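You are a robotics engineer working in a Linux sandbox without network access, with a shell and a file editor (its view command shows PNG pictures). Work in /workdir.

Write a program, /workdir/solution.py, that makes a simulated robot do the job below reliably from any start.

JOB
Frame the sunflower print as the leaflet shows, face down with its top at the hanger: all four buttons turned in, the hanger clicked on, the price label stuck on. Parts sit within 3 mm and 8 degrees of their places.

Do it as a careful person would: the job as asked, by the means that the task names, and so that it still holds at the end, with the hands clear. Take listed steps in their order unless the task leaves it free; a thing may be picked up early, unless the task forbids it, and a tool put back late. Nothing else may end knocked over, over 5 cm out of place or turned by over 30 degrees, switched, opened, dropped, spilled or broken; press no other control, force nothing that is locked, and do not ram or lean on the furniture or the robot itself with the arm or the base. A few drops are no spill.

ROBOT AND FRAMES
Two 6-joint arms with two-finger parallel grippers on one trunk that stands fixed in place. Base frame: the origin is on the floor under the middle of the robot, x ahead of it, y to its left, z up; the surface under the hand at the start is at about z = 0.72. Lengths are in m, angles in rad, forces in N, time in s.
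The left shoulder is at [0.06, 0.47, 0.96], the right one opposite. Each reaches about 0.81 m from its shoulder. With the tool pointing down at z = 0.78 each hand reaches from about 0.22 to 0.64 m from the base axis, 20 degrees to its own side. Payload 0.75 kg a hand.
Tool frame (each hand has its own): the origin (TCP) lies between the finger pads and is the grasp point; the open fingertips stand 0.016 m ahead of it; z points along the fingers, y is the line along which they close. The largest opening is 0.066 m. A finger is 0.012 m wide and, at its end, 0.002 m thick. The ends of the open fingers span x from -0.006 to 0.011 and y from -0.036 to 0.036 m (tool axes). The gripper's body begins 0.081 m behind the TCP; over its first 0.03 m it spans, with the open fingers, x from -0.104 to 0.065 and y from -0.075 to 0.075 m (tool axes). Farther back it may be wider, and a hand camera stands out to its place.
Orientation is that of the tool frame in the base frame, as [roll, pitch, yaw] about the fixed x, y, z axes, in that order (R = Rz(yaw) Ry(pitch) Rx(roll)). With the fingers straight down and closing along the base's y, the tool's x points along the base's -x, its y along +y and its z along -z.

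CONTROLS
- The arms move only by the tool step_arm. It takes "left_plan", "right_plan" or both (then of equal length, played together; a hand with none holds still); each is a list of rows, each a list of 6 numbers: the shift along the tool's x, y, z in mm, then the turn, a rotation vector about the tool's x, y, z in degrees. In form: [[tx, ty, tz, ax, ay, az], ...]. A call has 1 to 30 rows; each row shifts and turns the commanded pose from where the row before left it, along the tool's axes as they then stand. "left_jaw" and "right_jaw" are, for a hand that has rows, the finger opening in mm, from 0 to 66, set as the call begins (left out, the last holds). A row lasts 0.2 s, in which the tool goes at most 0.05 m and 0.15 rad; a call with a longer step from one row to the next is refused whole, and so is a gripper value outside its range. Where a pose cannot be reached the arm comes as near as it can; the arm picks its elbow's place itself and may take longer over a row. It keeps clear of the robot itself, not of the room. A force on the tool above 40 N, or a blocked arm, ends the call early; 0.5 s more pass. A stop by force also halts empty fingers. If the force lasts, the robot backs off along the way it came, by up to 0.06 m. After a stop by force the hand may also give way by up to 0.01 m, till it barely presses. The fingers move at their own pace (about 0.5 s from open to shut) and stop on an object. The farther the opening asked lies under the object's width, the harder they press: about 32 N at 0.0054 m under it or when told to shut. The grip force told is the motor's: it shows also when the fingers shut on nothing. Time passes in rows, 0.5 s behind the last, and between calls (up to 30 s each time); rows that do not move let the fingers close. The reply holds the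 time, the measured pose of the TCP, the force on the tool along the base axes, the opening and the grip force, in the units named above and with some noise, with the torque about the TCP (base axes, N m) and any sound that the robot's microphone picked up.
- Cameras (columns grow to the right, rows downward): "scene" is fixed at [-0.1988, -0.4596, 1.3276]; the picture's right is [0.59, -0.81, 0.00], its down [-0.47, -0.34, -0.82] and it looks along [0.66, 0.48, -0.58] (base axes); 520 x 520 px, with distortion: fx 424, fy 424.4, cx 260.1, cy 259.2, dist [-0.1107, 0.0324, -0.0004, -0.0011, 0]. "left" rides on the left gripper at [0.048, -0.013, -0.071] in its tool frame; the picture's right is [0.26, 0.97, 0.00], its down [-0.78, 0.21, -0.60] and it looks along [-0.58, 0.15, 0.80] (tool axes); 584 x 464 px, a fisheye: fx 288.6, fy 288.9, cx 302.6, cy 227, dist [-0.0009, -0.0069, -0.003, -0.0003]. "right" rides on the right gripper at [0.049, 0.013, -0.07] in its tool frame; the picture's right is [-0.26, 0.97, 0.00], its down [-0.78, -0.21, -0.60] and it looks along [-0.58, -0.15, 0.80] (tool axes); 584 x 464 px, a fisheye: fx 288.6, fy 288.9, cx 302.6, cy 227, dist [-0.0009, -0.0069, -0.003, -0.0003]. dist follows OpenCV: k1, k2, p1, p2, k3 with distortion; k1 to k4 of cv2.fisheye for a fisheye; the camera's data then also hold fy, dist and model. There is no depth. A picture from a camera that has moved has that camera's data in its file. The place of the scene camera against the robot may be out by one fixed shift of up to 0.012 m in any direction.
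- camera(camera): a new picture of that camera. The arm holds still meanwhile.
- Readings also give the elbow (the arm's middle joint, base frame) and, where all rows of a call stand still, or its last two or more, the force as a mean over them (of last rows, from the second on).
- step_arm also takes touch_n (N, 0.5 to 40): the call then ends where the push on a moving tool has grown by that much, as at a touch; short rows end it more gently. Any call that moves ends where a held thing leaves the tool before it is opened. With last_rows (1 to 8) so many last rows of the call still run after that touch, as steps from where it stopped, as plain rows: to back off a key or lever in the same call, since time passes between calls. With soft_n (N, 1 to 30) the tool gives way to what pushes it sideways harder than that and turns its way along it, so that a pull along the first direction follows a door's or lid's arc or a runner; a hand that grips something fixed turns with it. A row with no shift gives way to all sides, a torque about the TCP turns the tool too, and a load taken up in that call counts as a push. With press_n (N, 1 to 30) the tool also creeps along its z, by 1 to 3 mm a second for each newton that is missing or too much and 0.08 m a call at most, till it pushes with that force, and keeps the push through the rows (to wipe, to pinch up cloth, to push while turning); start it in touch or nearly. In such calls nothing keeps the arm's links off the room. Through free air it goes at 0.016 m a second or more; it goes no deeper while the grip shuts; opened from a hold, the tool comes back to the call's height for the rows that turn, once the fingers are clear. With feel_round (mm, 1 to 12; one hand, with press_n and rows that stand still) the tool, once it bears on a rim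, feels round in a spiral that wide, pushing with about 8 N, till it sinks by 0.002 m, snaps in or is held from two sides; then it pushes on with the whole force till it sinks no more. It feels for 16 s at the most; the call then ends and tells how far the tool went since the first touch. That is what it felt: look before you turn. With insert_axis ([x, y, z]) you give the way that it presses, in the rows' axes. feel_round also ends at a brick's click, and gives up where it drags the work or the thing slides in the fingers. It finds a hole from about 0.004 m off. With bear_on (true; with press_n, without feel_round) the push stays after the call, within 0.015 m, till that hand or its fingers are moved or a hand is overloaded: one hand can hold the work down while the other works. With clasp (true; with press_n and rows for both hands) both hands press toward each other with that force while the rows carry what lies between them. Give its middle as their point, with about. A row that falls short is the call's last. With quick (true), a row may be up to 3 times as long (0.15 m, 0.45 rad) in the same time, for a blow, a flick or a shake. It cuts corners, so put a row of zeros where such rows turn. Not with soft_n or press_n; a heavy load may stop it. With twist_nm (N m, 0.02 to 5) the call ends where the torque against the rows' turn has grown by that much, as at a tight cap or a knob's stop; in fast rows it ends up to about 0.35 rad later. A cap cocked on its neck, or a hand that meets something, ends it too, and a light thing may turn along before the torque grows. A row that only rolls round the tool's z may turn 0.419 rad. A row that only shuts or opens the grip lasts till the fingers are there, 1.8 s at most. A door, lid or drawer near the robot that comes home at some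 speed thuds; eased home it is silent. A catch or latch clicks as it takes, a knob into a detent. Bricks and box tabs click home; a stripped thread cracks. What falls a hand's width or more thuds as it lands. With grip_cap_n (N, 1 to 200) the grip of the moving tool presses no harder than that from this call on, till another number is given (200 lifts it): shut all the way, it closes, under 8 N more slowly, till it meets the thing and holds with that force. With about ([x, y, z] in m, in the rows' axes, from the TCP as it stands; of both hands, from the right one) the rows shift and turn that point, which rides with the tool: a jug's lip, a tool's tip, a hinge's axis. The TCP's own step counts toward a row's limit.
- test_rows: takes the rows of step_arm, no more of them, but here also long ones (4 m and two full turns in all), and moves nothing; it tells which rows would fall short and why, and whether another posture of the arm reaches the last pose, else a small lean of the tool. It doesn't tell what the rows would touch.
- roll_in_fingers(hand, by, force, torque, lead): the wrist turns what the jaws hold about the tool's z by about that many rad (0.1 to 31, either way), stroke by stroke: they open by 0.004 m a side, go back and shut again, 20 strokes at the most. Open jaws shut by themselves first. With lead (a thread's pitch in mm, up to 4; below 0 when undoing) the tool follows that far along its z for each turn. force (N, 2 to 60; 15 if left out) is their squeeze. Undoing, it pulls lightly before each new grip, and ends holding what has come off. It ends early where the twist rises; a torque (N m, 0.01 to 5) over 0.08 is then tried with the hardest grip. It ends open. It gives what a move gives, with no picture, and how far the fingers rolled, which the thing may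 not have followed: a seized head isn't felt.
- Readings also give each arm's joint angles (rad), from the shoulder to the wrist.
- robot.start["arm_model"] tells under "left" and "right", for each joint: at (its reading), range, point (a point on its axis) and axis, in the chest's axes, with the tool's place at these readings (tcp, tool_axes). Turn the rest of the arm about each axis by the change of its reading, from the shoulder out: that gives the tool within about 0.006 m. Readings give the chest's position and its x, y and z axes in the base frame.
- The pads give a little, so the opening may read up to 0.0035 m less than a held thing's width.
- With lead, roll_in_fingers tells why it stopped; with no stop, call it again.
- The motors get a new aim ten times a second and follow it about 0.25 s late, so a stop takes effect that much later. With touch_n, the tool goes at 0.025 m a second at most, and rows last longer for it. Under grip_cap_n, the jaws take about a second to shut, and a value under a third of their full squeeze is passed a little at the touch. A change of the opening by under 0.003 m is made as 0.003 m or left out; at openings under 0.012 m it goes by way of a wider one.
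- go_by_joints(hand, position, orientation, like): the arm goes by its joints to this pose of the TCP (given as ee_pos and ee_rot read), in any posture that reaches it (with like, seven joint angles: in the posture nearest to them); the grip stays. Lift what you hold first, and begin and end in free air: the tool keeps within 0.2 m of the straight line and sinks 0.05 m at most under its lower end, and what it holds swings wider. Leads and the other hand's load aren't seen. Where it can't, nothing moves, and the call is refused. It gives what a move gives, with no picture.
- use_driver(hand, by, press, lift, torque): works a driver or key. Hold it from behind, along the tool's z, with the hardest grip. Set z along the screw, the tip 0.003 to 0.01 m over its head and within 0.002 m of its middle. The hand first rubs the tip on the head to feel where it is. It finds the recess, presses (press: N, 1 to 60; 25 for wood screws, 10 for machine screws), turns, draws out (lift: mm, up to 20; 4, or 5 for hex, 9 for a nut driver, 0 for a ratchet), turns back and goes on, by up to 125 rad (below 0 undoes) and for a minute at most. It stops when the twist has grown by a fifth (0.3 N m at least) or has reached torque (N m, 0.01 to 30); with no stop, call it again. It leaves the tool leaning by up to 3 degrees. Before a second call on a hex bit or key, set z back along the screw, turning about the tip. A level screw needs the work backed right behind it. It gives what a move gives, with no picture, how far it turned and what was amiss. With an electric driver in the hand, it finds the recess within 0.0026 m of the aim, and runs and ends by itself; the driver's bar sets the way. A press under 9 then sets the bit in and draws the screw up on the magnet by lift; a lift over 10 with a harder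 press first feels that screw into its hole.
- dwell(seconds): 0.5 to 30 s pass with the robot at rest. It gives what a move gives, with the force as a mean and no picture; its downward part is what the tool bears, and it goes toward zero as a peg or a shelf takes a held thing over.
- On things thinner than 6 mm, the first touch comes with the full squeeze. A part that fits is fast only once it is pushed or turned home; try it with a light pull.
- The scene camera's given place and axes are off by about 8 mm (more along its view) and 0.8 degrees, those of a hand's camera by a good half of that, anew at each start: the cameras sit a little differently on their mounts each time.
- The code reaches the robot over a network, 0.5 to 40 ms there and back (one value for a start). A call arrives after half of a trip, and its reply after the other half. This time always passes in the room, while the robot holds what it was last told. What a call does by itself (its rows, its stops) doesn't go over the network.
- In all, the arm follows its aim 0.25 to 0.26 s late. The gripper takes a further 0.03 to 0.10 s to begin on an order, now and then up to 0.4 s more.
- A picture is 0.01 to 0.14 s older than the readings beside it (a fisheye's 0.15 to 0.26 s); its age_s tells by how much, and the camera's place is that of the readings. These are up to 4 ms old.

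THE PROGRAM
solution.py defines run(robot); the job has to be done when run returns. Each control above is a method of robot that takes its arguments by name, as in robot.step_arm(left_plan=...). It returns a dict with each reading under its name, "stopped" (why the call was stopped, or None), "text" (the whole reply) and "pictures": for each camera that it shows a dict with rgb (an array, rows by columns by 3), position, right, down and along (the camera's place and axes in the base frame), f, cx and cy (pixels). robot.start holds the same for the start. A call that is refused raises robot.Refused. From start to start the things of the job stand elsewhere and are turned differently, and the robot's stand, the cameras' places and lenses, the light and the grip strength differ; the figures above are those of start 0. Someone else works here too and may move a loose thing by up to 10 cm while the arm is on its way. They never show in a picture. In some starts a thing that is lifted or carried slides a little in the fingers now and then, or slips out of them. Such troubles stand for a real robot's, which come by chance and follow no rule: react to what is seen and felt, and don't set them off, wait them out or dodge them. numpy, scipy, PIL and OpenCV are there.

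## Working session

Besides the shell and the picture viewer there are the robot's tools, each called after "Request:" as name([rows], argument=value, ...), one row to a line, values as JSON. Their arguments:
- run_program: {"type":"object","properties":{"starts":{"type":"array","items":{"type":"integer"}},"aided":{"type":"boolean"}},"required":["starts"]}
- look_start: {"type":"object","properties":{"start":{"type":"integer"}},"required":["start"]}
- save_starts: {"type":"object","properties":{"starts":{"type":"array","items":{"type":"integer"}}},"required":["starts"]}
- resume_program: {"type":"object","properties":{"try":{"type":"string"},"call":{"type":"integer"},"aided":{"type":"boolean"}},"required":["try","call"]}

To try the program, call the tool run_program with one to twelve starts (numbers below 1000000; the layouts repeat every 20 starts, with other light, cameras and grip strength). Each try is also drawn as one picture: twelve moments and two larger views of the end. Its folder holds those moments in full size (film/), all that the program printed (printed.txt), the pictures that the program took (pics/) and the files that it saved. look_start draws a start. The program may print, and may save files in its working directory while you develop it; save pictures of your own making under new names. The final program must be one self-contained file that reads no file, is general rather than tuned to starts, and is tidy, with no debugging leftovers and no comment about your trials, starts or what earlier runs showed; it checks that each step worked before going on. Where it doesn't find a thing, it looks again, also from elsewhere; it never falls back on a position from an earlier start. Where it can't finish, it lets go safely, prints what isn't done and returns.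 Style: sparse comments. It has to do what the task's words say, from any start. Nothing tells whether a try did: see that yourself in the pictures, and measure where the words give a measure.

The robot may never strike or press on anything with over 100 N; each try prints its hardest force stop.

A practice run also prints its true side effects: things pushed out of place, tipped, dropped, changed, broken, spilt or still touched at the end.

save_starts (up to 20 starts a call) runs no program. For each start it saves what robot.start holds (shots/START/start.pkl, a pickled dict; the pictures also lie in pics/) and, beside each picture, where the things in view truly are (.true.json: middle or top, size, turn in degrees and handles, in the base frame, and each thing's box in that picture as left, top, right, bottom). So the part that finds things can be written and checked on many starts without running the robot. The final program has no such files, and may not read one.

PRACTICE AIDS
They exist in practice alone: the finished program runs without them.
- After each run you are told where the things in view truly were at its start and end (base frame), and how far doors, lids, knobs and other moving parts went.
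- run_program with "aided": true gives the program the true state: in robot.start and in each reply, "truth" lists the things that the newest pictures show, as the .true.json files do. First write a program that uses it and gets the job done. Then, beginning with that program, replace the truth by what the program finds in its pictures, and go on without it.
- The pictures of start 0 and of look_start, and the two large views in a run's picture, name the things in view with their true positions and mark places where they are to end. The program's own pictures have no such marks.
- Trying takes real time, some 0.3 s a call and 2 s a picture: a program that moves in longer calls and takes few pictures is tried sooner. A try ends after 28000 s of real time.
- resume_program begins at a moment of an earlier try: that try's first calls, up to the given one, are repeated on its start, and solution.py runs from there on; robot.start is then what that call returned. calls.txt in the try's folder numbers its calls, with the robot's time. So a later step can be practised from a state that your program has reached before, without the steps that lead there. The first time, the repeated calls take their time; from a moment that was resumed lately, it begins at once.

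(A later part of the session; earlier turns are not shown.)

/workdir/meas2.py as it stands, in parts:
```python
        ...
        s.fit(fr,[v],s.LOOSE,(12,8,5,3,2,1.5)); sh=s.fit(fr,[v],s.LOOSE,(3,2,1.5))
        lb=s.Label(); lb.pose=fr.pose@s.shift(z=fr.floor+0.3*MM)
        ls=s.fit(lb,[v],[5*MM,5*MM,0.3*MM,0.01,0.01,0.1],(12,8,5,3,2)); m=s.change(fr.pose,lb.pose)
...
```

Request:
run_program(starts=[232,233,234,235,236,237,238,239,240,241])

```text
start 232: the program ran to its end; ended at 1121 s after 542 calls; force stops 0; side effects: none; picture: runs/103_start232/film.png
truly, at the start (base frame, m): picture frame middle [0.444, 0.016, 0.728], turned -47.0 degrees; glass pane middle [0.43, 0.39, 0.802], turned -81.0 degrees; window mat middle [0.538, -0.258, 0.802], turned -101.0 degrees; sunflower print middle [0.586, 0.358, 0.802], turned -74.0 degrees; backing board middle [0.673, -0.202, 0.802], turned -65.0 degrees; price label middle [0.324, -0.27, 0.795], turned -100.0 degrees; picture hanger middle [0.344, 0.17, 0.725], turned -170.0 degrees; label feeder middle [0.369, -0.278, 0.757], turned -100.0 degrees; left turn button middle [0.404, 0.062, 0.741], turned to 0.0 degrees (shut 0.0, open 90.0); bottom turn button middle [0.493, 0.089, 0.741], turned to 0.0 degrees (shut 0.0, open 90.0); right turn button middle [0.483, -0.03, 0.741], turned to 0.0 degrees (shut 0.0, open 90.0); sheet holder middle [0.536, -0.258, 0.731], turned -101.0 degrees; top turn button middle [0.416, -0.08, 0.741], turned to 0.0 degrees (shut 0.0, open 90.0); hanger block middle [0.34, 0.34, 0.729], turned -90.0 degrees; sheet holder middle [0.431, 0.391, 0.731], turned -81.0 degrees; sheet holder middle [0.587, 0.359, 0.731], turned -74.0 degrees
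truly, at the end (base frame, m): picture frame middle [0.488, -0.005, 0.728], turned -90.0 degrees; sunflower print middle [0.487, -0.006, 0.731], turned -90.0 degrees; backing board middle [0.489, -0.005, 0.733], turned -90.0 degrees; price label middle [0.487, -0.006, 0.735], turned -90.0 degrees; picture hanger middle [0.396, -0.005, 0.738], turned 90.0 degrees; label feeder middle [0.369, -0.278, 0.757], turned -100.0 degrees; hanger block middle [0.34, 0.34, 0.729], turned -90.0 degrees; sheet holder middle [0.431, 0.391, 0.731], turned -80.0 degrees; sheet holder middle [0.521, -0.265, 0.731], turned -95.0 degrees; sheet holder middle [0.587, 0.359, 0.731], turned -75.0 degrees; top turn button middle [0.412, -0.047, 0.741], turned to 90.0 degrees (shut 0.0, open 90.0); right turn button middle [0.476, -0.056, 0.741], turned to 90.0 degrees (shut 0.0, open 90.0)
truly, parts that move: left turn button turns from 0 (shut) to 90 (open) degrees: 0 at the start, 0 to 90 on the way, 90 at the end; bottom turn button turns from 0 (shut) to 90 (open) degrees: 0 at the start, 0 to 90 on the way, 90 at the end; right turn button turns from 0 (shut) to 90 (open) degrees: 0 at the start, 0 to 90 on the way, 90 at the end; top turn button turns from 0 (shut) to 90 (open) degrees: 0 at the start, 0 to 90 on the way, 90 at the end
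The print is framed.

start 233: the program ran to its end; ended at 1101 s after 524 calls; force stops 0; side effects: none; picture: runs/103_start233/film.png
truly, at the start (base frame, m): picture frame middle [0.389, -0.052, 0.728], turned -92.0 degrees; glass pane middle [0.464, 0.325, 0.802], turned -95.0 degrees; window mat middle [0.522, -0.262, 0.802], turned -108.0 degrees; sunflower print middle [0.587, 0.413, 0.802], turned -66.0 degrees; backing board middle [0.68, -0.269, 0.802], turned -79.0 degrees; price label middle [0.297, -0.309, 0.795], turned -60.0 degrees; picture hanger middle [0.408, 0.113, 0.725], turned -156.0 degrees; label feeder middle [0.337, -0.286, 0.757], turned -60.0 degrees; left turn button middle [0.393, 0.009, 0.741], turned to 0.0 degrees (shut 0.0, open 90.0); top turn button middle [0.301, -0.101, 0.741], turned to 0.0 degrees (shut 0.0, open 90.0); right turn button middle [0.385, -0.112, 0.741], turned to 0.0 degrees (shut 0.0, open 90.0); bottom turn button middle [0.475, -0.035, 0.741], turned to 0.0 degrees (shut 0.0, open 90.0); sheet holder middle [0.521, -0.261, 0.731], turned -108.0 degrees
truly, at the end (base frame, m): picture frame middle [0.477, -0.006, 0.728], turned -89.0 degrees; backing board middle [0.477, -0.006, 0.733], turned -88.0 degrees; price label middle [0.477, -0.005, 0.735], turned -89.0 degrees; picture hanger middle [0.386, -0.008, 0.738], turned 91.0 degrees; label feeder middle [0.337, -0.286, 0.757], turned -60.0 degrees; hanger block middle [0.34, 0.34, 0.729], turned -90.0 degrees; sheet holder middle [0.463, 0.326, 0.731], turned -96.0 degrees; sheet holder middle [0.521, -0.261, 0.731], turned -109.0 degrees; sheet holder middle [0.586, 0.413, 0.731], turned -66.0 degrees; top turn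 button middle [0.403, -0.05, 0.741], turned to 90.0 degrees (shut 0.0, open 90.0); right turn button middle [0.467, -0.057, 0.741], turned to 90.0 degrees (shut 0.0, open 90.0)
truly, parts that move: left turn button turns from 0 (shut) to 90 (open) degrees: 0 at the start, 0 to 90 on the way, 90 at the end; top turn button turns from 0 (shut) to 90 (open) degrees: 0 at the start, 0 to 90 on the way, 90 at the end; right turn button turns from 0 (shut) to 90 (open) degrees: 0 at the start, 0 to 90 on the way, 90 at the end; bottom turn button turns from 0 (shut) to 90 (open) degrees: 0 at the start, 0 to 90 on the way, 90 at the end
The print is framed.

start 234: the program ran to its end; ended at 1121 s after 511 calls; force stops 0; side effects: none; picture: runs/103_start234/film.png
truly, at the start (base frame, m): picture frame middle [0.465, 0.079, 0.728], turned -122.0 degrees; glass pane middle [0.513, 0.316, 0.802], turned -81.0 degrees; window mat middle [0.535, -0.262, 0.802], turned -93.0 degrees; sunflower print middle [0.685, 0.36, 0.802], turned -79.0 degrees; backing board middle [0.715, -0.259, 0.802], turned -103.0 degrees; price label middle [0.349, -0.265, 0.795], turned -121.0 degrees; picture hanger middle [0.334, 0.241, 0.725], turned 89.0 degrees; top turn button middle [0.365, 0.08, 0.741], turned to 0.0 degrees (shut 0.0, open 90.0); right turn button middle [0.431, 0.029, 0.741], turned to 0.0 degrees (shut 0.0, open 90.0); left turn button middle [0.499, 0.13, 0.741], turned to 0.0 degrees (shut 0.0, open 90.0); bottom turn button middle [0.548, 0.051, 0.741], turned to 0.0 degrees (shut 0.0, open 90.0); hanger block middle [0.39, 0.34, 0.729], turned -90.0 degrees; sheet holder middle [0.515, 0.316, 0.731], turned -81.0 degrees
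truly, at the end (base frame, m): picture frame middle [0.479, 0.0, 0.728], turned -89.0 degrees; sunflower print middle [0.478, 0.001, 0.731], turned -89.0 degrees; backing board middle [0.479, 0.0, 0.733], turned -89.0 degrees; price label middle [0.479, 0.0, 0.735], turned -89.0 degrees; picture hanger middle [0.387, -0.001, 0.738], turned 91.0 degrees; label feeder middle [0.388, -0.288, 0.757], turned -121.0 degrees; hanger block middle [0.39, 0.34, 0.729], turned -90.0 degrees; sheet holder middle [0.514, 0.316, 0.731], turned -81.0 degrees; sheet holder middle [0.534, -0.262, 0.731], turned -94.0 degrees; top turn button middle [0.404, -0.043, 0.741], turned to 90.0 degrees (shut 0.0, open 90.0); right turn button middle [0.468, -0.051, 0.741], turned to 90.0 degrees (shut 0.0, open 90.0)
truly, parts that move: top turn button turns from 0 (shut) to 90 (open) degrees: 0 at the start, 0 to 90 on the way, 90 at the end; right turn button turns from 0 (shut) to 90 (open) degrees: 0 at the start, 0 to 90 on the way, 90 at the end; left turn button turns from 0 (shut) to 90 (open) degrees: 0 at the start, 0 to 90 on the way, 90 at the end; bottom turn button turns from 0 (shut) to 90 (open) degrees: 0 at the start, 0 to 90 on the way, 90 at the end
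Trying again, since the hanger is no longer where it was.
The print is framed.

start 235: the program ran to its end; ended at 1019 s after 480 calls; force stops 0; side effects: none; picture: runs/103_start235/film.png
truly, at the start (base frame, m): picture frame middle [0.494, 0.07, 0.728], turned -51.0 degrees; glass pane middle [0.469, 0.365, 0.802], turned -91.0 degrees; window mat middle [0.546, -0.289, 0.802], turned -70.0 degrees; sunflower print middle [0.574, 0.339, 0.802], turned -86.0 degrees; backing board middle [0.68, -0.171, 0.802], turned -59.0 degrees; price label middle [0.326, -0.27, 0.795], turned -111.0 degrees; picture hanger middle [0.322, 0.352, 0.725], turned 114.0 degrees; left turn button middle [0.458, 0.119, 0.741], turned to 0.0 degrees (shut 0.0, open 90.0); bottom turn button middle [0.549, 0.14, 0.741], turned to 0.0 degrees (shut 0.0, open 90.0); hanger block middle [0.39, 0.34, 0.729], turned -90.0 degrees; top turn button middle [0.46, -0.024, 0.741], turned to 0.0 degrees (shut 0.0, open 90.0); sheet holder middle [0.47, 0.365, 0.731], turned -91.0 degrees; sheet holder middle [0.576, 0.339, 0.731], turned -86.0 degrees
truly, at the end (base frame, m): picture frame middle [0.491, 0.001, 0.728], turned -81.0 degrees; backing board middle [0.491, 0.002, 0.733], turned -81.0 degrees; price label middle [0.49, 0.003, 0.735], turned -81.0 degrees; picture hanger middle [0.401, -0.013, 0.738], turned 99.0 degrees; label feeder middle [0.368, -0.286, 0.757], turned -111.0 degrees; hanger block middle [0.39, 0.34, 0.729], turned -90.0 degrees; sheet holder middle [0.468, 0.365, 0.731], turned -91.0 degrees; sheet holder middle [0.541, -0.292, 0.731], turned -68.0 degrees; sheet holder middle [0.575, 0.34, 0.731], turned -86.0 degrees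; top turn button middle [0.423, -0.052, 0.741], turned to 90.0 degrees (shut 0.0, open 90.0)
truly, parts that move: left turn button turns from 0 (shut) to 90 (open) degrees: 0 at the start, 0 to 90 on the way, 90 at the end; bottom turn button turns from 0 (shut) to 90 (open) degrees: 0 at the start, 0 to 90 on the way, 90 at the end; top turn button turns from 0 (shut) to 90 (open) degrees: 0 at the start, 0 to 90 on the way, 90 at the end; right turn button turns from 0 (shut) to 90 (open) degrees: 0 at the start, 0 to 90 on the way, 90 at the end
The print is framed.

start 236: the program ran to its end; ended at 1247 s after 604 calls; force stops 0; side effects: none; picture: runs/103_start236/film.png
truly, at the start (base frame, m): picture frame middle [0.399, -0.059, 0.728], turned -91.0 degrees; glass pane middle [0.465, 0.305, 0.802], turned -79.0 degrees; window mat middle [0.481, -0.313, 0.802], turned -97.0 degrees; sunflower print middle [0.579, 0.359, 0.802], turned -87.0 degrees; backing board middle [0.613, -0.28, 0.802], turned -55.0 degrees; price label middle [0.294, -0.341, 0.795], turned -66.0 degrees; picture hanger middle [0.383, 0.189, 0.725], turned 18.0 degrees; sheet holder middle [0.479, -0.313, 0.731], turned -97.0 degrees; label feeder middle [0.335, -0.322, 0.757], turned -66.0 degrees; left turn button middle [0.401, 0.002, 0.741], turned to 0.0 degrees (shut 0.0, open 90.0); sheet holder middle [0.613, -0.28, 0.731], turned -55.0 degrees; top turn button middle [0.313, -0.11, 0.741], turned to 0.0 degrees (shut 0.0, open 90.0); bottom turn button middle [0.485, -0.039, 0.741], turned to 0.0 degrees (shut 0.0, open 90.0); right turn button middle [0.396, -0.119, 0.741], turned to 0.0 degrees (shut 0.0, open 90.0); hanger block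 middle [0.34, 0.29, 0.729], turned -90.0 degrees; sheet holder middle [0.467, 0.305, 0.731], turned -79.0 degrees
truly, at the end (base frame, m): picture frame middle [0.471, -0.004, 0.728], turned -89.0 degrees; sunflower print middle [0.47, -0.004, 0.731], turned -89.0 degrees; backing board middle [0.471, -0.003, 0.733], turned -89.0 degrees; price label middle [0.469, -0.004, 0.735], turned -89.0 degrees; picture hanger middle [0.379, -0.006, 0.738], turned 92.0 degrees; label feeder middle [0.335, -0.322, 0.757], turned -66.0 degrees; hanger block middle [0.34, 0.29, 0.729], turned -90.0 degrees; sheet holder middle [0.467, 0.305, 0.731], turned -79.0 degrees; sheet holder middle [0.478, -0.313, 0.731], turned -98.0 degrees; sheet holder middle [0.584, 0.359, 0.731], turned -87.0 degrees; sheet holder middle [0.609, -0.282, 0.731], turned -54.0 degrees; top turn button middle [0.396, -0.048, 0.741], turned to 90.0 degrees (shut 0.0, open 90.0); right turn button middle [0.46, -0.055, 0.741], turned to 90.0 degrees (shut 0.0, open 90.0)
truly, parts that move: left turn button turns from 0 (shut) to 90 (open) degrees: 0 at the start, 0 to 90 on the way, 90 at the end; top turn button turns from 0 (shut) to 90 (open) degrees: 0 at the start, 0 to 90 on the way, 90 at the end; bottom turn button turns from 0 (shut) to 90 (open) degrees: 0 at the start, 0 to 90 on the way, 90 at the end; right turn button turns from 0 (shut) to 90 (open) degrees: 0 at the start, 0 to 90 on the way, 90 at the end
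The print is framed.

start 237: the program ran to its end; ended at 1116 s after 568 calls; force stops 0; side effects: none; picture: runs/103_start237/film.png
truly, at the start (base frame, m): picture frame middle [0.445, -0.052, 0.728], turned -66.0 degrees; glass pane middle [0.446, 0.35, 0.802], turned -121.0 degrees; window mat middle [0.444, -0.316, 0.802], turned -61.0 degrees; sunflower print middle [0.565, 0.314, 0.802], turned -87.0 degrees; backing board middle [0.661, -0.25, 0.802], turned -117.0 degrees; price label middle [0.249, -0.332, 0.795], turned -90.0 degrees; picture hanger middle [0.399, 0.235, 0.725], turned 56.0 degrees; sheet holder middle [0.442, -0.317, 0.731], turned -61.0 degrees; label feeder middle [0.294, -0.332, 0.757], turned -90.0 degrees; top turn button middle [0.389, -0.135, 0.741], turned to 0.0 degrees (shut 0.0, open 90.0); right turn button middle [0.468, -0.108, 0.741], turned to 0.0 degrees (shut 0.0, open 90.0); left turn button middle [0.422, 0.004, 0.741], turned to 0.0 degrees (shut 0.0, open 90.0); sheet holder middle [0.661, -0.25, 0.731], turned -117.0 degrees; bottom turn button middle [0.515, 0.002, 0.741], turned to 0.0 degrees (shut 0.0, open 90.0); hanger block middle [0.34, 0.29, 0.729], turned -90.0 degrees
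truly, at the end (base frame, m): picture frame middle [0.478, -0.005, 0.728], turned -90.0 degrees; sunflower print middle [0.478, -0.006, 0.731], turned -90.0 degrees; backing board middle [0.479, -0.006, 0.733], turned -90.0 degrees; price label middle [0.478, -0.007, 0.735], turned -90.0 degrees; picture hanger middle [0.386, -0.005, 0.738], turned 90.0 degrees; label feeder middle [0.294, -0.332, 0.757], turned -90.0 degrees; hanger block middle [0.34, 0.29, 0.729], turned -90.0 degrees; sheet holder middle [0.448, 0.349, 0.731], turned -122.0 degrees; sheet holder middle [0.442, -0.317, 0.731], turned -61.0 degrees; sheet holder middle [0.567, 0.314, 0.731], turned -87.0 degrees; top turn button middle [0.402, -0.047, 0.741], turned to 90.0 degrees (shut 0.0, open 90.0); right turn button middle [0.466, -0.056, 0.741], turned to 90.0 degrees (shut 0.0, open 90.0)
truly, parts that move: top turn button turns from 0 (shut) to 90 (open) degrees: 0 at the start, 0 to 90 on the way, 90 at the end; right turn button turns from 0 (shut) to 90 (open) degrees: 0 at the start, 0 to 90 on the way, 90 at the end; left turn button turns from 0 (shut) to 90 (open) degrees: 0 at the start, 0 to 90 on the way, 90 at the end; bottom turn button turns from 0 (shut) to 90 (open) degrees: 0 at the start, 0 to 90 on the way, 90 at the end
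The print is framed.

start 238: the program ran to its end; ended at 1158 s after 584 calls; force stops 0; side effects: none; picture: runs/103_start238/film.png
truly, at the start (base frame, m): picture frame middle [0.441, -0.001, 0.728], turned -81.0 degrees; glass pane middle [0.418, 0.304, 0.802], turned -90.0 degrees; window mat middle [0.503, -0.298, 0.802], turned -102.0 degrees; sunflower print middle [0.54, 0.337, 0.802], turned -98.0 degrees; backing board middle [0.609, -0.335, 0.802], turned -85.0 degrees; price label middle [0.313, -0.345, 0.795], turned -106.0 degrees; picture hanger middle [0.282, 0.314, 0.725], turned -15.0 degrees; left turn button middle [0.434, 0.059, 0.741], turned to 0.0 degrees (shut 0.0, open 90.0); top turn button middle [0.364, -0.066, 0.741], turned to 0.0 degrees (shut 0.0, open 90.0); right turn button middle [0.448, -0.062, 0.741], turned to 0.0 degrees (shut 0.0, open 90.0); bottom turn button middle [0.522, 0.031, 0.741], turned to 0.0 degrees (shut 0.0, open 90.0); hanger block middle [0.34, 0.29, 0.729], turned -90.0 degrees; label feeder middle [0.357, -0.358, 0.757], turned -106.0 degrees; sheet holder middle [0.419, 0.304, 0.731], turned -90.0 degrees; sheet holder middle [0.502, -0.298, 0.731], turned -102.0 degrees; sheet holder middle [0.542, 0.337, 0.731], turned -98.0 degrees
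truly, at the end (base frame, m): picture frame middle [0.489, -0.004, 0.728], turned -91.0 degrees; sunflower print middle [0.489, -0.004, 0.731], turned -91.0 degrees; backing board middle [0.489, -0.005, 0.733], turned -91.0 degrees; price label middle [0.489, -0.004, 0.735], turned -91.0 degrees; picture hanger middle [0.398, -0.003, 0.738], turned 89.0 degrees; label feeder middle [0.357, -0.358, 0.757], turned -106.0 degrees; hanger block middle [0.342, 0.289, 0.729], turned -91.0 degrees; sheet holder middle [0.419, 0.304, 0.731], turned -92.0 degrees; sheet holder middle [0.501, -0.298, 0.731], turned -101.0 degrees; sheet holder middle [0.541, 0.337, 0.731], turned -98.0 degrees; sheet holder middle [0.607, -0.336, 0.731], turned -85.0 degrees; top turn button middle [0.413, -0.045, 0.741], turned to 90.0 degrees (shut 0.0, open 90.0); right turn button middle [0.477, -0.055, 0.741], turned to 90.0 degrees (shut 0.0, open 90.0)
truly, parts that move: left turn button turns from 0 (shut) to 90 (open) degrees: 0 at the start, 0 to 90 on the way, 90 at the end; top turn button turns from 0 (shut) to 90 (open) degrees: 0 at the start, 0 to 90 on the way, 90 at the end; right turn button turns from 0 (shut) to 90 (open) degrees: 0 at the start, 0 to 90 on the way, 90 at the end; bottom turn button turns from 0 (shut) to 90 (open) degrees: 0 at the start, 0 to 90 on the way, 90 at the end
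The print is framed.

start 239: the program ran to its end; ended at 1015 s after 452 calls; force stops 0; side effects: none; picture: runs/103_start239/film.png
truly, at the start (base frame, m): picture frame middle [0.454, -0.065, 0.728], turned -101.0 degrees; glass pane middle [0.437, 0.348, 0.802], turned -107.0 degrees; window mat middle [0.535, -0.314, 0.802], turned -99.0 degrees; sunflower print middle [0.557, 0.366, 0.802], turned -102.0 degrees; backing board middle [0.67, -0.32, 0.802], turned -128.0 degrees; price label middle [0.264, -0.357, 0.795], turned -92.0 degrees; picture hanger middle [0.375, 0.193, 0.725], turned -47.0 degrees; top turn button middle [0.359, -0.099, 0.741], turned to 0.0 degrees (shut 0.0, open 90.0); left turn button middle [0.468, -0.006, 0.741], turned to 0.0 degrees (shut 0.0, open 90.0); hanger block middle [0.34, 0.29, 0.729], turned -90.0 degrees; right turn button middle [0.44, -0.124, 0.741], turned to 0.0 degrees (shut 0.0, open 90.0); bottom turn button middle [0.542, -0.063, 0.741], turned to 0.0 degrees (shut 0.0, open 90.0)
truly, at the end (base frame, m): picture frame middle [0.468, -0.002, 0.728], turned -91.0 degrees; backing board middle [0.468, -0.001, 0.733], turned -91.0 degrees; price label middle [0.467, 0.0, 0.735], turned -90.0 degrees; picture hanger middle [0.376, -0.001, 0.738], turned 89.0 degrees; label feeder middle [0.31, -0.359, 0.757], turned -92.0 degrees; hanger block middle [0.34, 0.29, 0.729], turned -90.0 degrees; sheet holder middle [0.438, 0.347, 0.731], turned -108.0 degrees; sheet holder middle [0.531, -0.314, 0.731], turned -99.0 degrees; sheet holder middle [0.56, 0.365, 0.731], turned -103.0 degrees; top turn button middle [0.391, -0.043, 0.741], turned to 90.0 degrees (shut 0.0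, open 90.0); right turn button middle [0.455, -0.053, 0.741], turned to 90.0 degrees (shut 0.0, open 90.0)
truly, parts that move: top turn button turns from 0 (shut) to 90 (open) degrees: 0 at the start, 0 to 90 on the way, 90 at the end; left turn button turns from 0 (shut) to 90 (open) degrees: 0 at the start, 0 to 90 on the way, 90 at the end; right turn button turns from 0 (shut) to 90 (open) degrees: 0 at the start, 0 to 90 on the way, 90 at the end; bottom turn button turns from 0 (shut) to 90 (open) degrees: 0 at the start, 0 to 90 on the way, 90 at the end
The print is framed.

start 240: the program ran to its end; ended at 1243 s after 614 calls; force stops 0; side effects: none; picture: runs/103_start240/film.png
truly, at the start (base frame, m): picture frame middle [0.453, -0.057, 0.728], turned -94.0 degrees; glass pane middle [0.439, 0.305, 0.802], turned -77.0 degrees; window mat middle [0.488, -0.243, 0.802], turned -73.0 degrees; sunflower print middle [0.637, 0.324, 0.802], turned -94.0 degrees; backing board middle [0.592, -0.299, 0.802], turned -93.0 degrees; price label middle [0.278, -0.319, 0.795], turned -69.0 degrees; picture hanger middle [0.364, 0.143, 0.725], turned 173.0 degrees; label feeder middle [0.32, -0.303, 0.757], turned -69.0 degrees; sheet holder middle [0.486, -0.244, 0.731], turned -73.0 degrees; top turn button middle [0.364, -0.104, 0.741], turned to 0.0 degrees (shut 0.0, open 90.0); right turn button middle [0.447, -0.118, 0.741], turned to 0.0 degrees (shut 0.0, open 90.0); sheet holder middle [0.592, -0.299, 0.731], turned -93.0 degrees; left turn button middle [0.459, 0.003, 0.741], turned to 0.0 degrees (shut 0.0, open 90.0); bottom turn button middle [0.539, -0.043, 0.741], turned to 0.0 degrees (shut 0.0, open 90.0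); hanger block middle [0.34, 0.29, 0.729], turned -90.0 degrees; sheet holder middle [0.44, 0.305, 0.731], turned -77.0 degrees
truly, at the end (base frame, m): picture frame middle [0.492, -0.001, 0.728], turned -90.0 degrees; backing board middle [0.491, -0.001, 0.733], turned -90.0 degrees; price label middle [0.491, -0.001, 0.735], turned -90.0 degrees; picture hanger middle [0.4, -0.001, 0.738], turned 90.0 degrees; label feeder middle [0.32, -0.303, 0.757], turned -69.0 degrees; hanger block middle [0.34, 0.29, 0.729], turned -90.0 degrees; sheet holder middle [0.439, 0.305, 0.731], turned -76.0 degrees; sheet holder middle [0.484, -0.245, 0.731], turned -74.0 degrees; sheet holder middle [0.595, -0.299, 0.731], turned -94.0 degrees; sheet holder middle [0.635, 0.324, 0.731], turned -94.0 degrees; top turn button middle [0.416, -0.043, 0.741], turned to 90.0 degrees (shut 0.0, open 90.0); right turn button middle [0.48, -0.052, 0.741], turned to 90.0 degrees (shut 0.0, open 90.0)
truly, parts that move: top turn button turns from 0 (shut) to 90 (open) degrees: 0 at the start, 0 to 90 on the way, 90 at the end; right turn button turns from 0 (shut) to 90 (open) degrees: 0 at the start, 0 to 90 on the way, 90 at the end; left turn button turns from 0 (shut) to 90 (open) degrees: 0 at the start, 0 to 90 on the way, 90 at the end; bottom turn button turns from 0 (shut) to 90 (open) degrees: 0 at the start, 0 to 90 on the way, 90 at the end
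Trying again, since the frame is no longer where it was.
The print is framed.

start 241: the program ran to its end; ended at 1057 s after 489 calls; force stops 0; side effects: none; picture: runs/103_start241/film.png
truly, at the start (base frame, m): picture frame middle [0.363, -0.024, 0.728], turned -47.0 degrees; glass pane middle [0.394, 0.352, 0.802], turned -73.0 degrees; window mat middle [0.442, -0.27, 0.802], turned -90.0 degrees; sunflower print middle [0.517, 0.416, 0.802], turned -87.0 degrees; backing board middle [0.527, -0.321, 0.802], turned -94.0 degrees; price label middle [0.26, -0.308, 0.795], turned -59.0 degrees; picture hanger middle [0.308, 0.223, 0.725], turned 50.0 degrees; left turn button middle [0.323, 0.022, 0.741], turned to 0.0 degrees (shut 0.0, open 90.0); bottom turn button middle [0.413, 0.049, 0.741], turned to 0.0 degrees (shut 0.0, open 90.0); right turn button middle [0.403, -0.07, 0.741], turned to 0.0 degrees (shut 0.0, open 90.0); top turn button middle [0.336, -0.12, 0.741], turned to 0.0 degrees (shut 0.0, open 90.0); label feeder middle [0.299, -0.285, 0.757], turned -59.0 degrees; sheet holder middle [0.44, -0.27, 0.731], turned -90.0 degrees; sheet holder middle [0.527, -0.321, 0.731], turned -94.0 degrees; hanger block middle [0.29, 0.34, 0.729], turned -90.0 degrees; sheet holder middle [0.395, 0.353, 0.731], turned -73.0 degrees
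truly, at the end (base frame, m): picture frame middle [0.481, -0.008, 0.728], turned -90.0 degrees; sunflower print middle [0.48, -0.009, 0.731], turned -90.0 degrees; backing board middle [0.481, -0.008, 0.733], turned -90.0 degrees; price label middle [0.481, -0.006, 0.735], turned -90.0 degrees; picture hanger middle [0.389, -0.008, 0.738], turned 90.0 degrees; label feeder middle [0.299, -0.285, 0.757], turned -59.0 degrees; hanger block middle [0.29, 0.34, 0.729], turned -90.0 degrees; sheet holder middle [0.394, 0.353, 0.731], turned -73.0 degrees; sheet holder middle [0.44, -0.27, 0.731], turned -90.0 degrees; sheet holder middle [0.518, 0.416, 0.731], turned -87.0 degrees; sheet holder middle [0.526, -0.321, 0.731], turned -94.0 degrees; top turn button middle [0.405, -0.05, 0.741], turned to 90.0 degrees (shut 0.0, open 90.0); right turn button middle [0.469, -0.059, 0.741], turned to 90.0 degrees (shut 0.0, open 90.0)
truly, parts that move: left turn button turns from 0 (shut) to 90 (open) degrees: 0 at the start, 0 to 90 on the way, 90 at the end; bottom turn button turns from 0 (shut) to 90 (open) degrees: 0 at the start, 0 to 90 on the way, 90 at the end; right turn button turns from 0 (shut) to 90 (open) degrees: 0 at the start, 0 to 90 on the way, 90 at the end; top turn button turns from 0 (shut) to 90 (open) degrees: 0 at the start, 0 to 90 on the way, 90 at the end
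The print is framed.
```

```bash
cd /workdir && python meas.py 103 | cut -c1-50
```

```text
232 mean [ 0.6 -0.8 -0. ] off 1.0 [[0.8, -0.9], [0
233 mean [-0.7 -0.3 -0.1] off 0.7 [[-0.6, -0.5], [
234 mean [0.2 0.4 0.1] off 0.4 [[0.2, 0.2], [0.3, 
235 mean [-1.7 -1.   0.2] off 2.0 [[-1.3, -1.2], [
236 mean [-0.3 -1.8 -0.2] off 1.9 [[-0.2, -1.9], [
237 mean [ 2.  -0.4 -0.2] off 2.1 [[2.0, -0.6], [2
238 mean [-0.6 -0.5 -0.2] off 0.7 [[-0.6, -0.7], [
239 mean [-2.2 -0.6  0.1] off 2.3 [[-2.3, -0.8], [
240 mean [-0.1 -1.   0.2] off 1.0 [[-0.1, -1.4], [
241 mean [-1.9  0.3 -0.1] off 1.9 [[-1.6, 0.2], [-
```

```bash
cd /workdir && sed -i 's/^        lb=s.Label(); /        lb=s.Label(); lb.held=(len(out)==1); /' meas2.py && python meas2.py '10[013]' | cut -c1-110 | tail -32; for d in runs/103_start*; do echo -n "$(basename $d | cut -c10-):$(ls $d/pics/*.png | tail -12 | xargs -n1 basename | cut -c5 | tr -d '\n') "; done
```

```text
212 [[-0.2, 0.4], [-0.4, 0.3], [-0.5, 0.9], [-0.6, 1.0], [-0.8, 1.0]]
213 [[-0.6, -0.1], [-0.6, -0.2], [-0.5, 0.2], [-0.8, 0.4], [-0.9, 0.3]]
214 [[-0.2, -0.7], [-0.7, -0.7], [-0.9, 0.5], [-0.7, 0.8], [-0.9, 0.7]]
215 [[-0.5, -0.8], [-0.5, -1.0], [-0.8, -0.2], [-1.0, -0.0], [-1.1, -0.1]]
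216 [[0.7, 0.7], [1.2, 0.6], [1.5, 1.3], [1.4, 1.7], [1.3, 1.7]]
217 [[0.9, -1.0], [0.7, -1.1], [1.5, -0.1], [1.2, 0.3], [1.0, 0.3]]
218 [[-1.0, -1.4], [-0.1, -1.6], [-0.3, -1.9], [-0.0, -1.5], [-0.2, -1.4]]
219 [[-0.3, -0.6], [-0.8, -0.5], [0.1, -0.7], [-0.2, -0.3], [-0.4, -0.4]]
220 [[-0.5, 0.2], [-1.1, 0.3], [-1.6, 0.9], [-1.9, 1.3], [-2.2, 1.3]]
221 [[0.9, 0.5], [0.7, 0.3], [-7.4, -1.8], [1.0, 1.4], [0.7, 1.2]]
222 [[-0.5, -0.9], [0.4, -0.9], [0.3, -0.1], [0.5, 0.2], [0.4, 0.1]]
223 [[1.0, 0.9], [0.9, 0.8], [1.8, 1.7], [1.3, 2.2], [1.1, 2.1]]
224 [[-0.0, 0.6], [0.7, 0.5], [0.5, 1.5], [0.1, 2.2], [-0.2, 2.0]]
225 [[1.0, 0.2], [1.8, -0.1], [1.7, -0.1], [1.8, 0.2], [1.6, 0.4]]
226 [[0.1, -0.2], [-0.3, -0.2], [-0.0, 0.0], [-0.0, 0.2], [-0.2, 0.2]]
227 [[-1.2, -1.4], [-1.7, -1.3], [-0.9, -0.9], [-1.2, -0.7], [-1.4, -0.7]]
228 [[0.8, 0.9], [1.7, 0.6], [1.2, 1.6], [0.8, 2.2], [0.4, 1.9]]
229 [[-1.0, 0.0], [-1.7, 0.1], [-0.5, 0.8], [-0.5, 1.0], [-0.6, 0.8]]
230 [[-0.9, 0.4], [-1.6, -0.6], [-1.6, -0.2], [-1.5, 0.3], [-1.6, 0.2]]
231 [[-0.0, -0.9], [0.5, -1.0], [0.9, -1.1], [1.1, -0.7], [0.7, -0.8]]
232 [[0.9, -1.7], [1.9, -2.1], [0.8, -0.9], [0.6, -0.7], [0.5, -0.7]]
233 [[-0.1, -0.8], [0.2, -1.3], [-0.6, -0.5], [-0.6, -0.3], [-0.7, -0.2]]
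234 [[-0.2, 0.0], [-0.1, -0.1], [0.2, 0.2], [0.3, 0.4], [0.0, 0.4]]
235 [[-1.7, -1.9], [-2.1, -1.6], [-1.3, -1.2], [-1.9, -0.9], [-1.9, -0.9]]
236 [[0.4, -2.7], [0.0, -2.9], [-0.2, -1.9], [-0.4, -1.7], [-0.4, -1.9]]
237 [[1.3, -0.2], [1.6, 5.0], [2.0, -0.6], [2.2, -0.3], [2.0, -0.4]]
238 [[-1.1, -0.6], [-1.4, -0.6], [-0.6, -0.7], [-0.4, -0.3], [-0.7, -0.5]]
239 [[-1.5, -1.5], [-1.7, -1.5], [-2.3, -0.8], [-2.1, -0.5], [-2.4, -0.6]]
240 [[-0.6, -0.8], [0.3, -1.0], [-0.1, -1.4], [0.1, -0.9], [-0.3, -0.9]]
241 [[-1.4, -0.7], [-1.0, -0.9], [-1.6, 0.2], [-2.0, 0.5], [-2.1, 0.3]]
held mean [-0.19 -0.47] final- [-0.06  0.56] [0.77 0.51]
released mean [-0.1  -0.42] final- [-0.14  0.5 ] [0.73 1.2 ]
232:rrllllllrrlr 233:rrrrllllrrlr 234:rrrrllllrrlr 235:rrrrllllrrlr 236:llllllllrrlr 237:rrrrllllrrlr 238:rrrrllllrrlr 239:rrllllllrrlr 240:rrllllllrrlr 241:rrrrllllrrlr 
```

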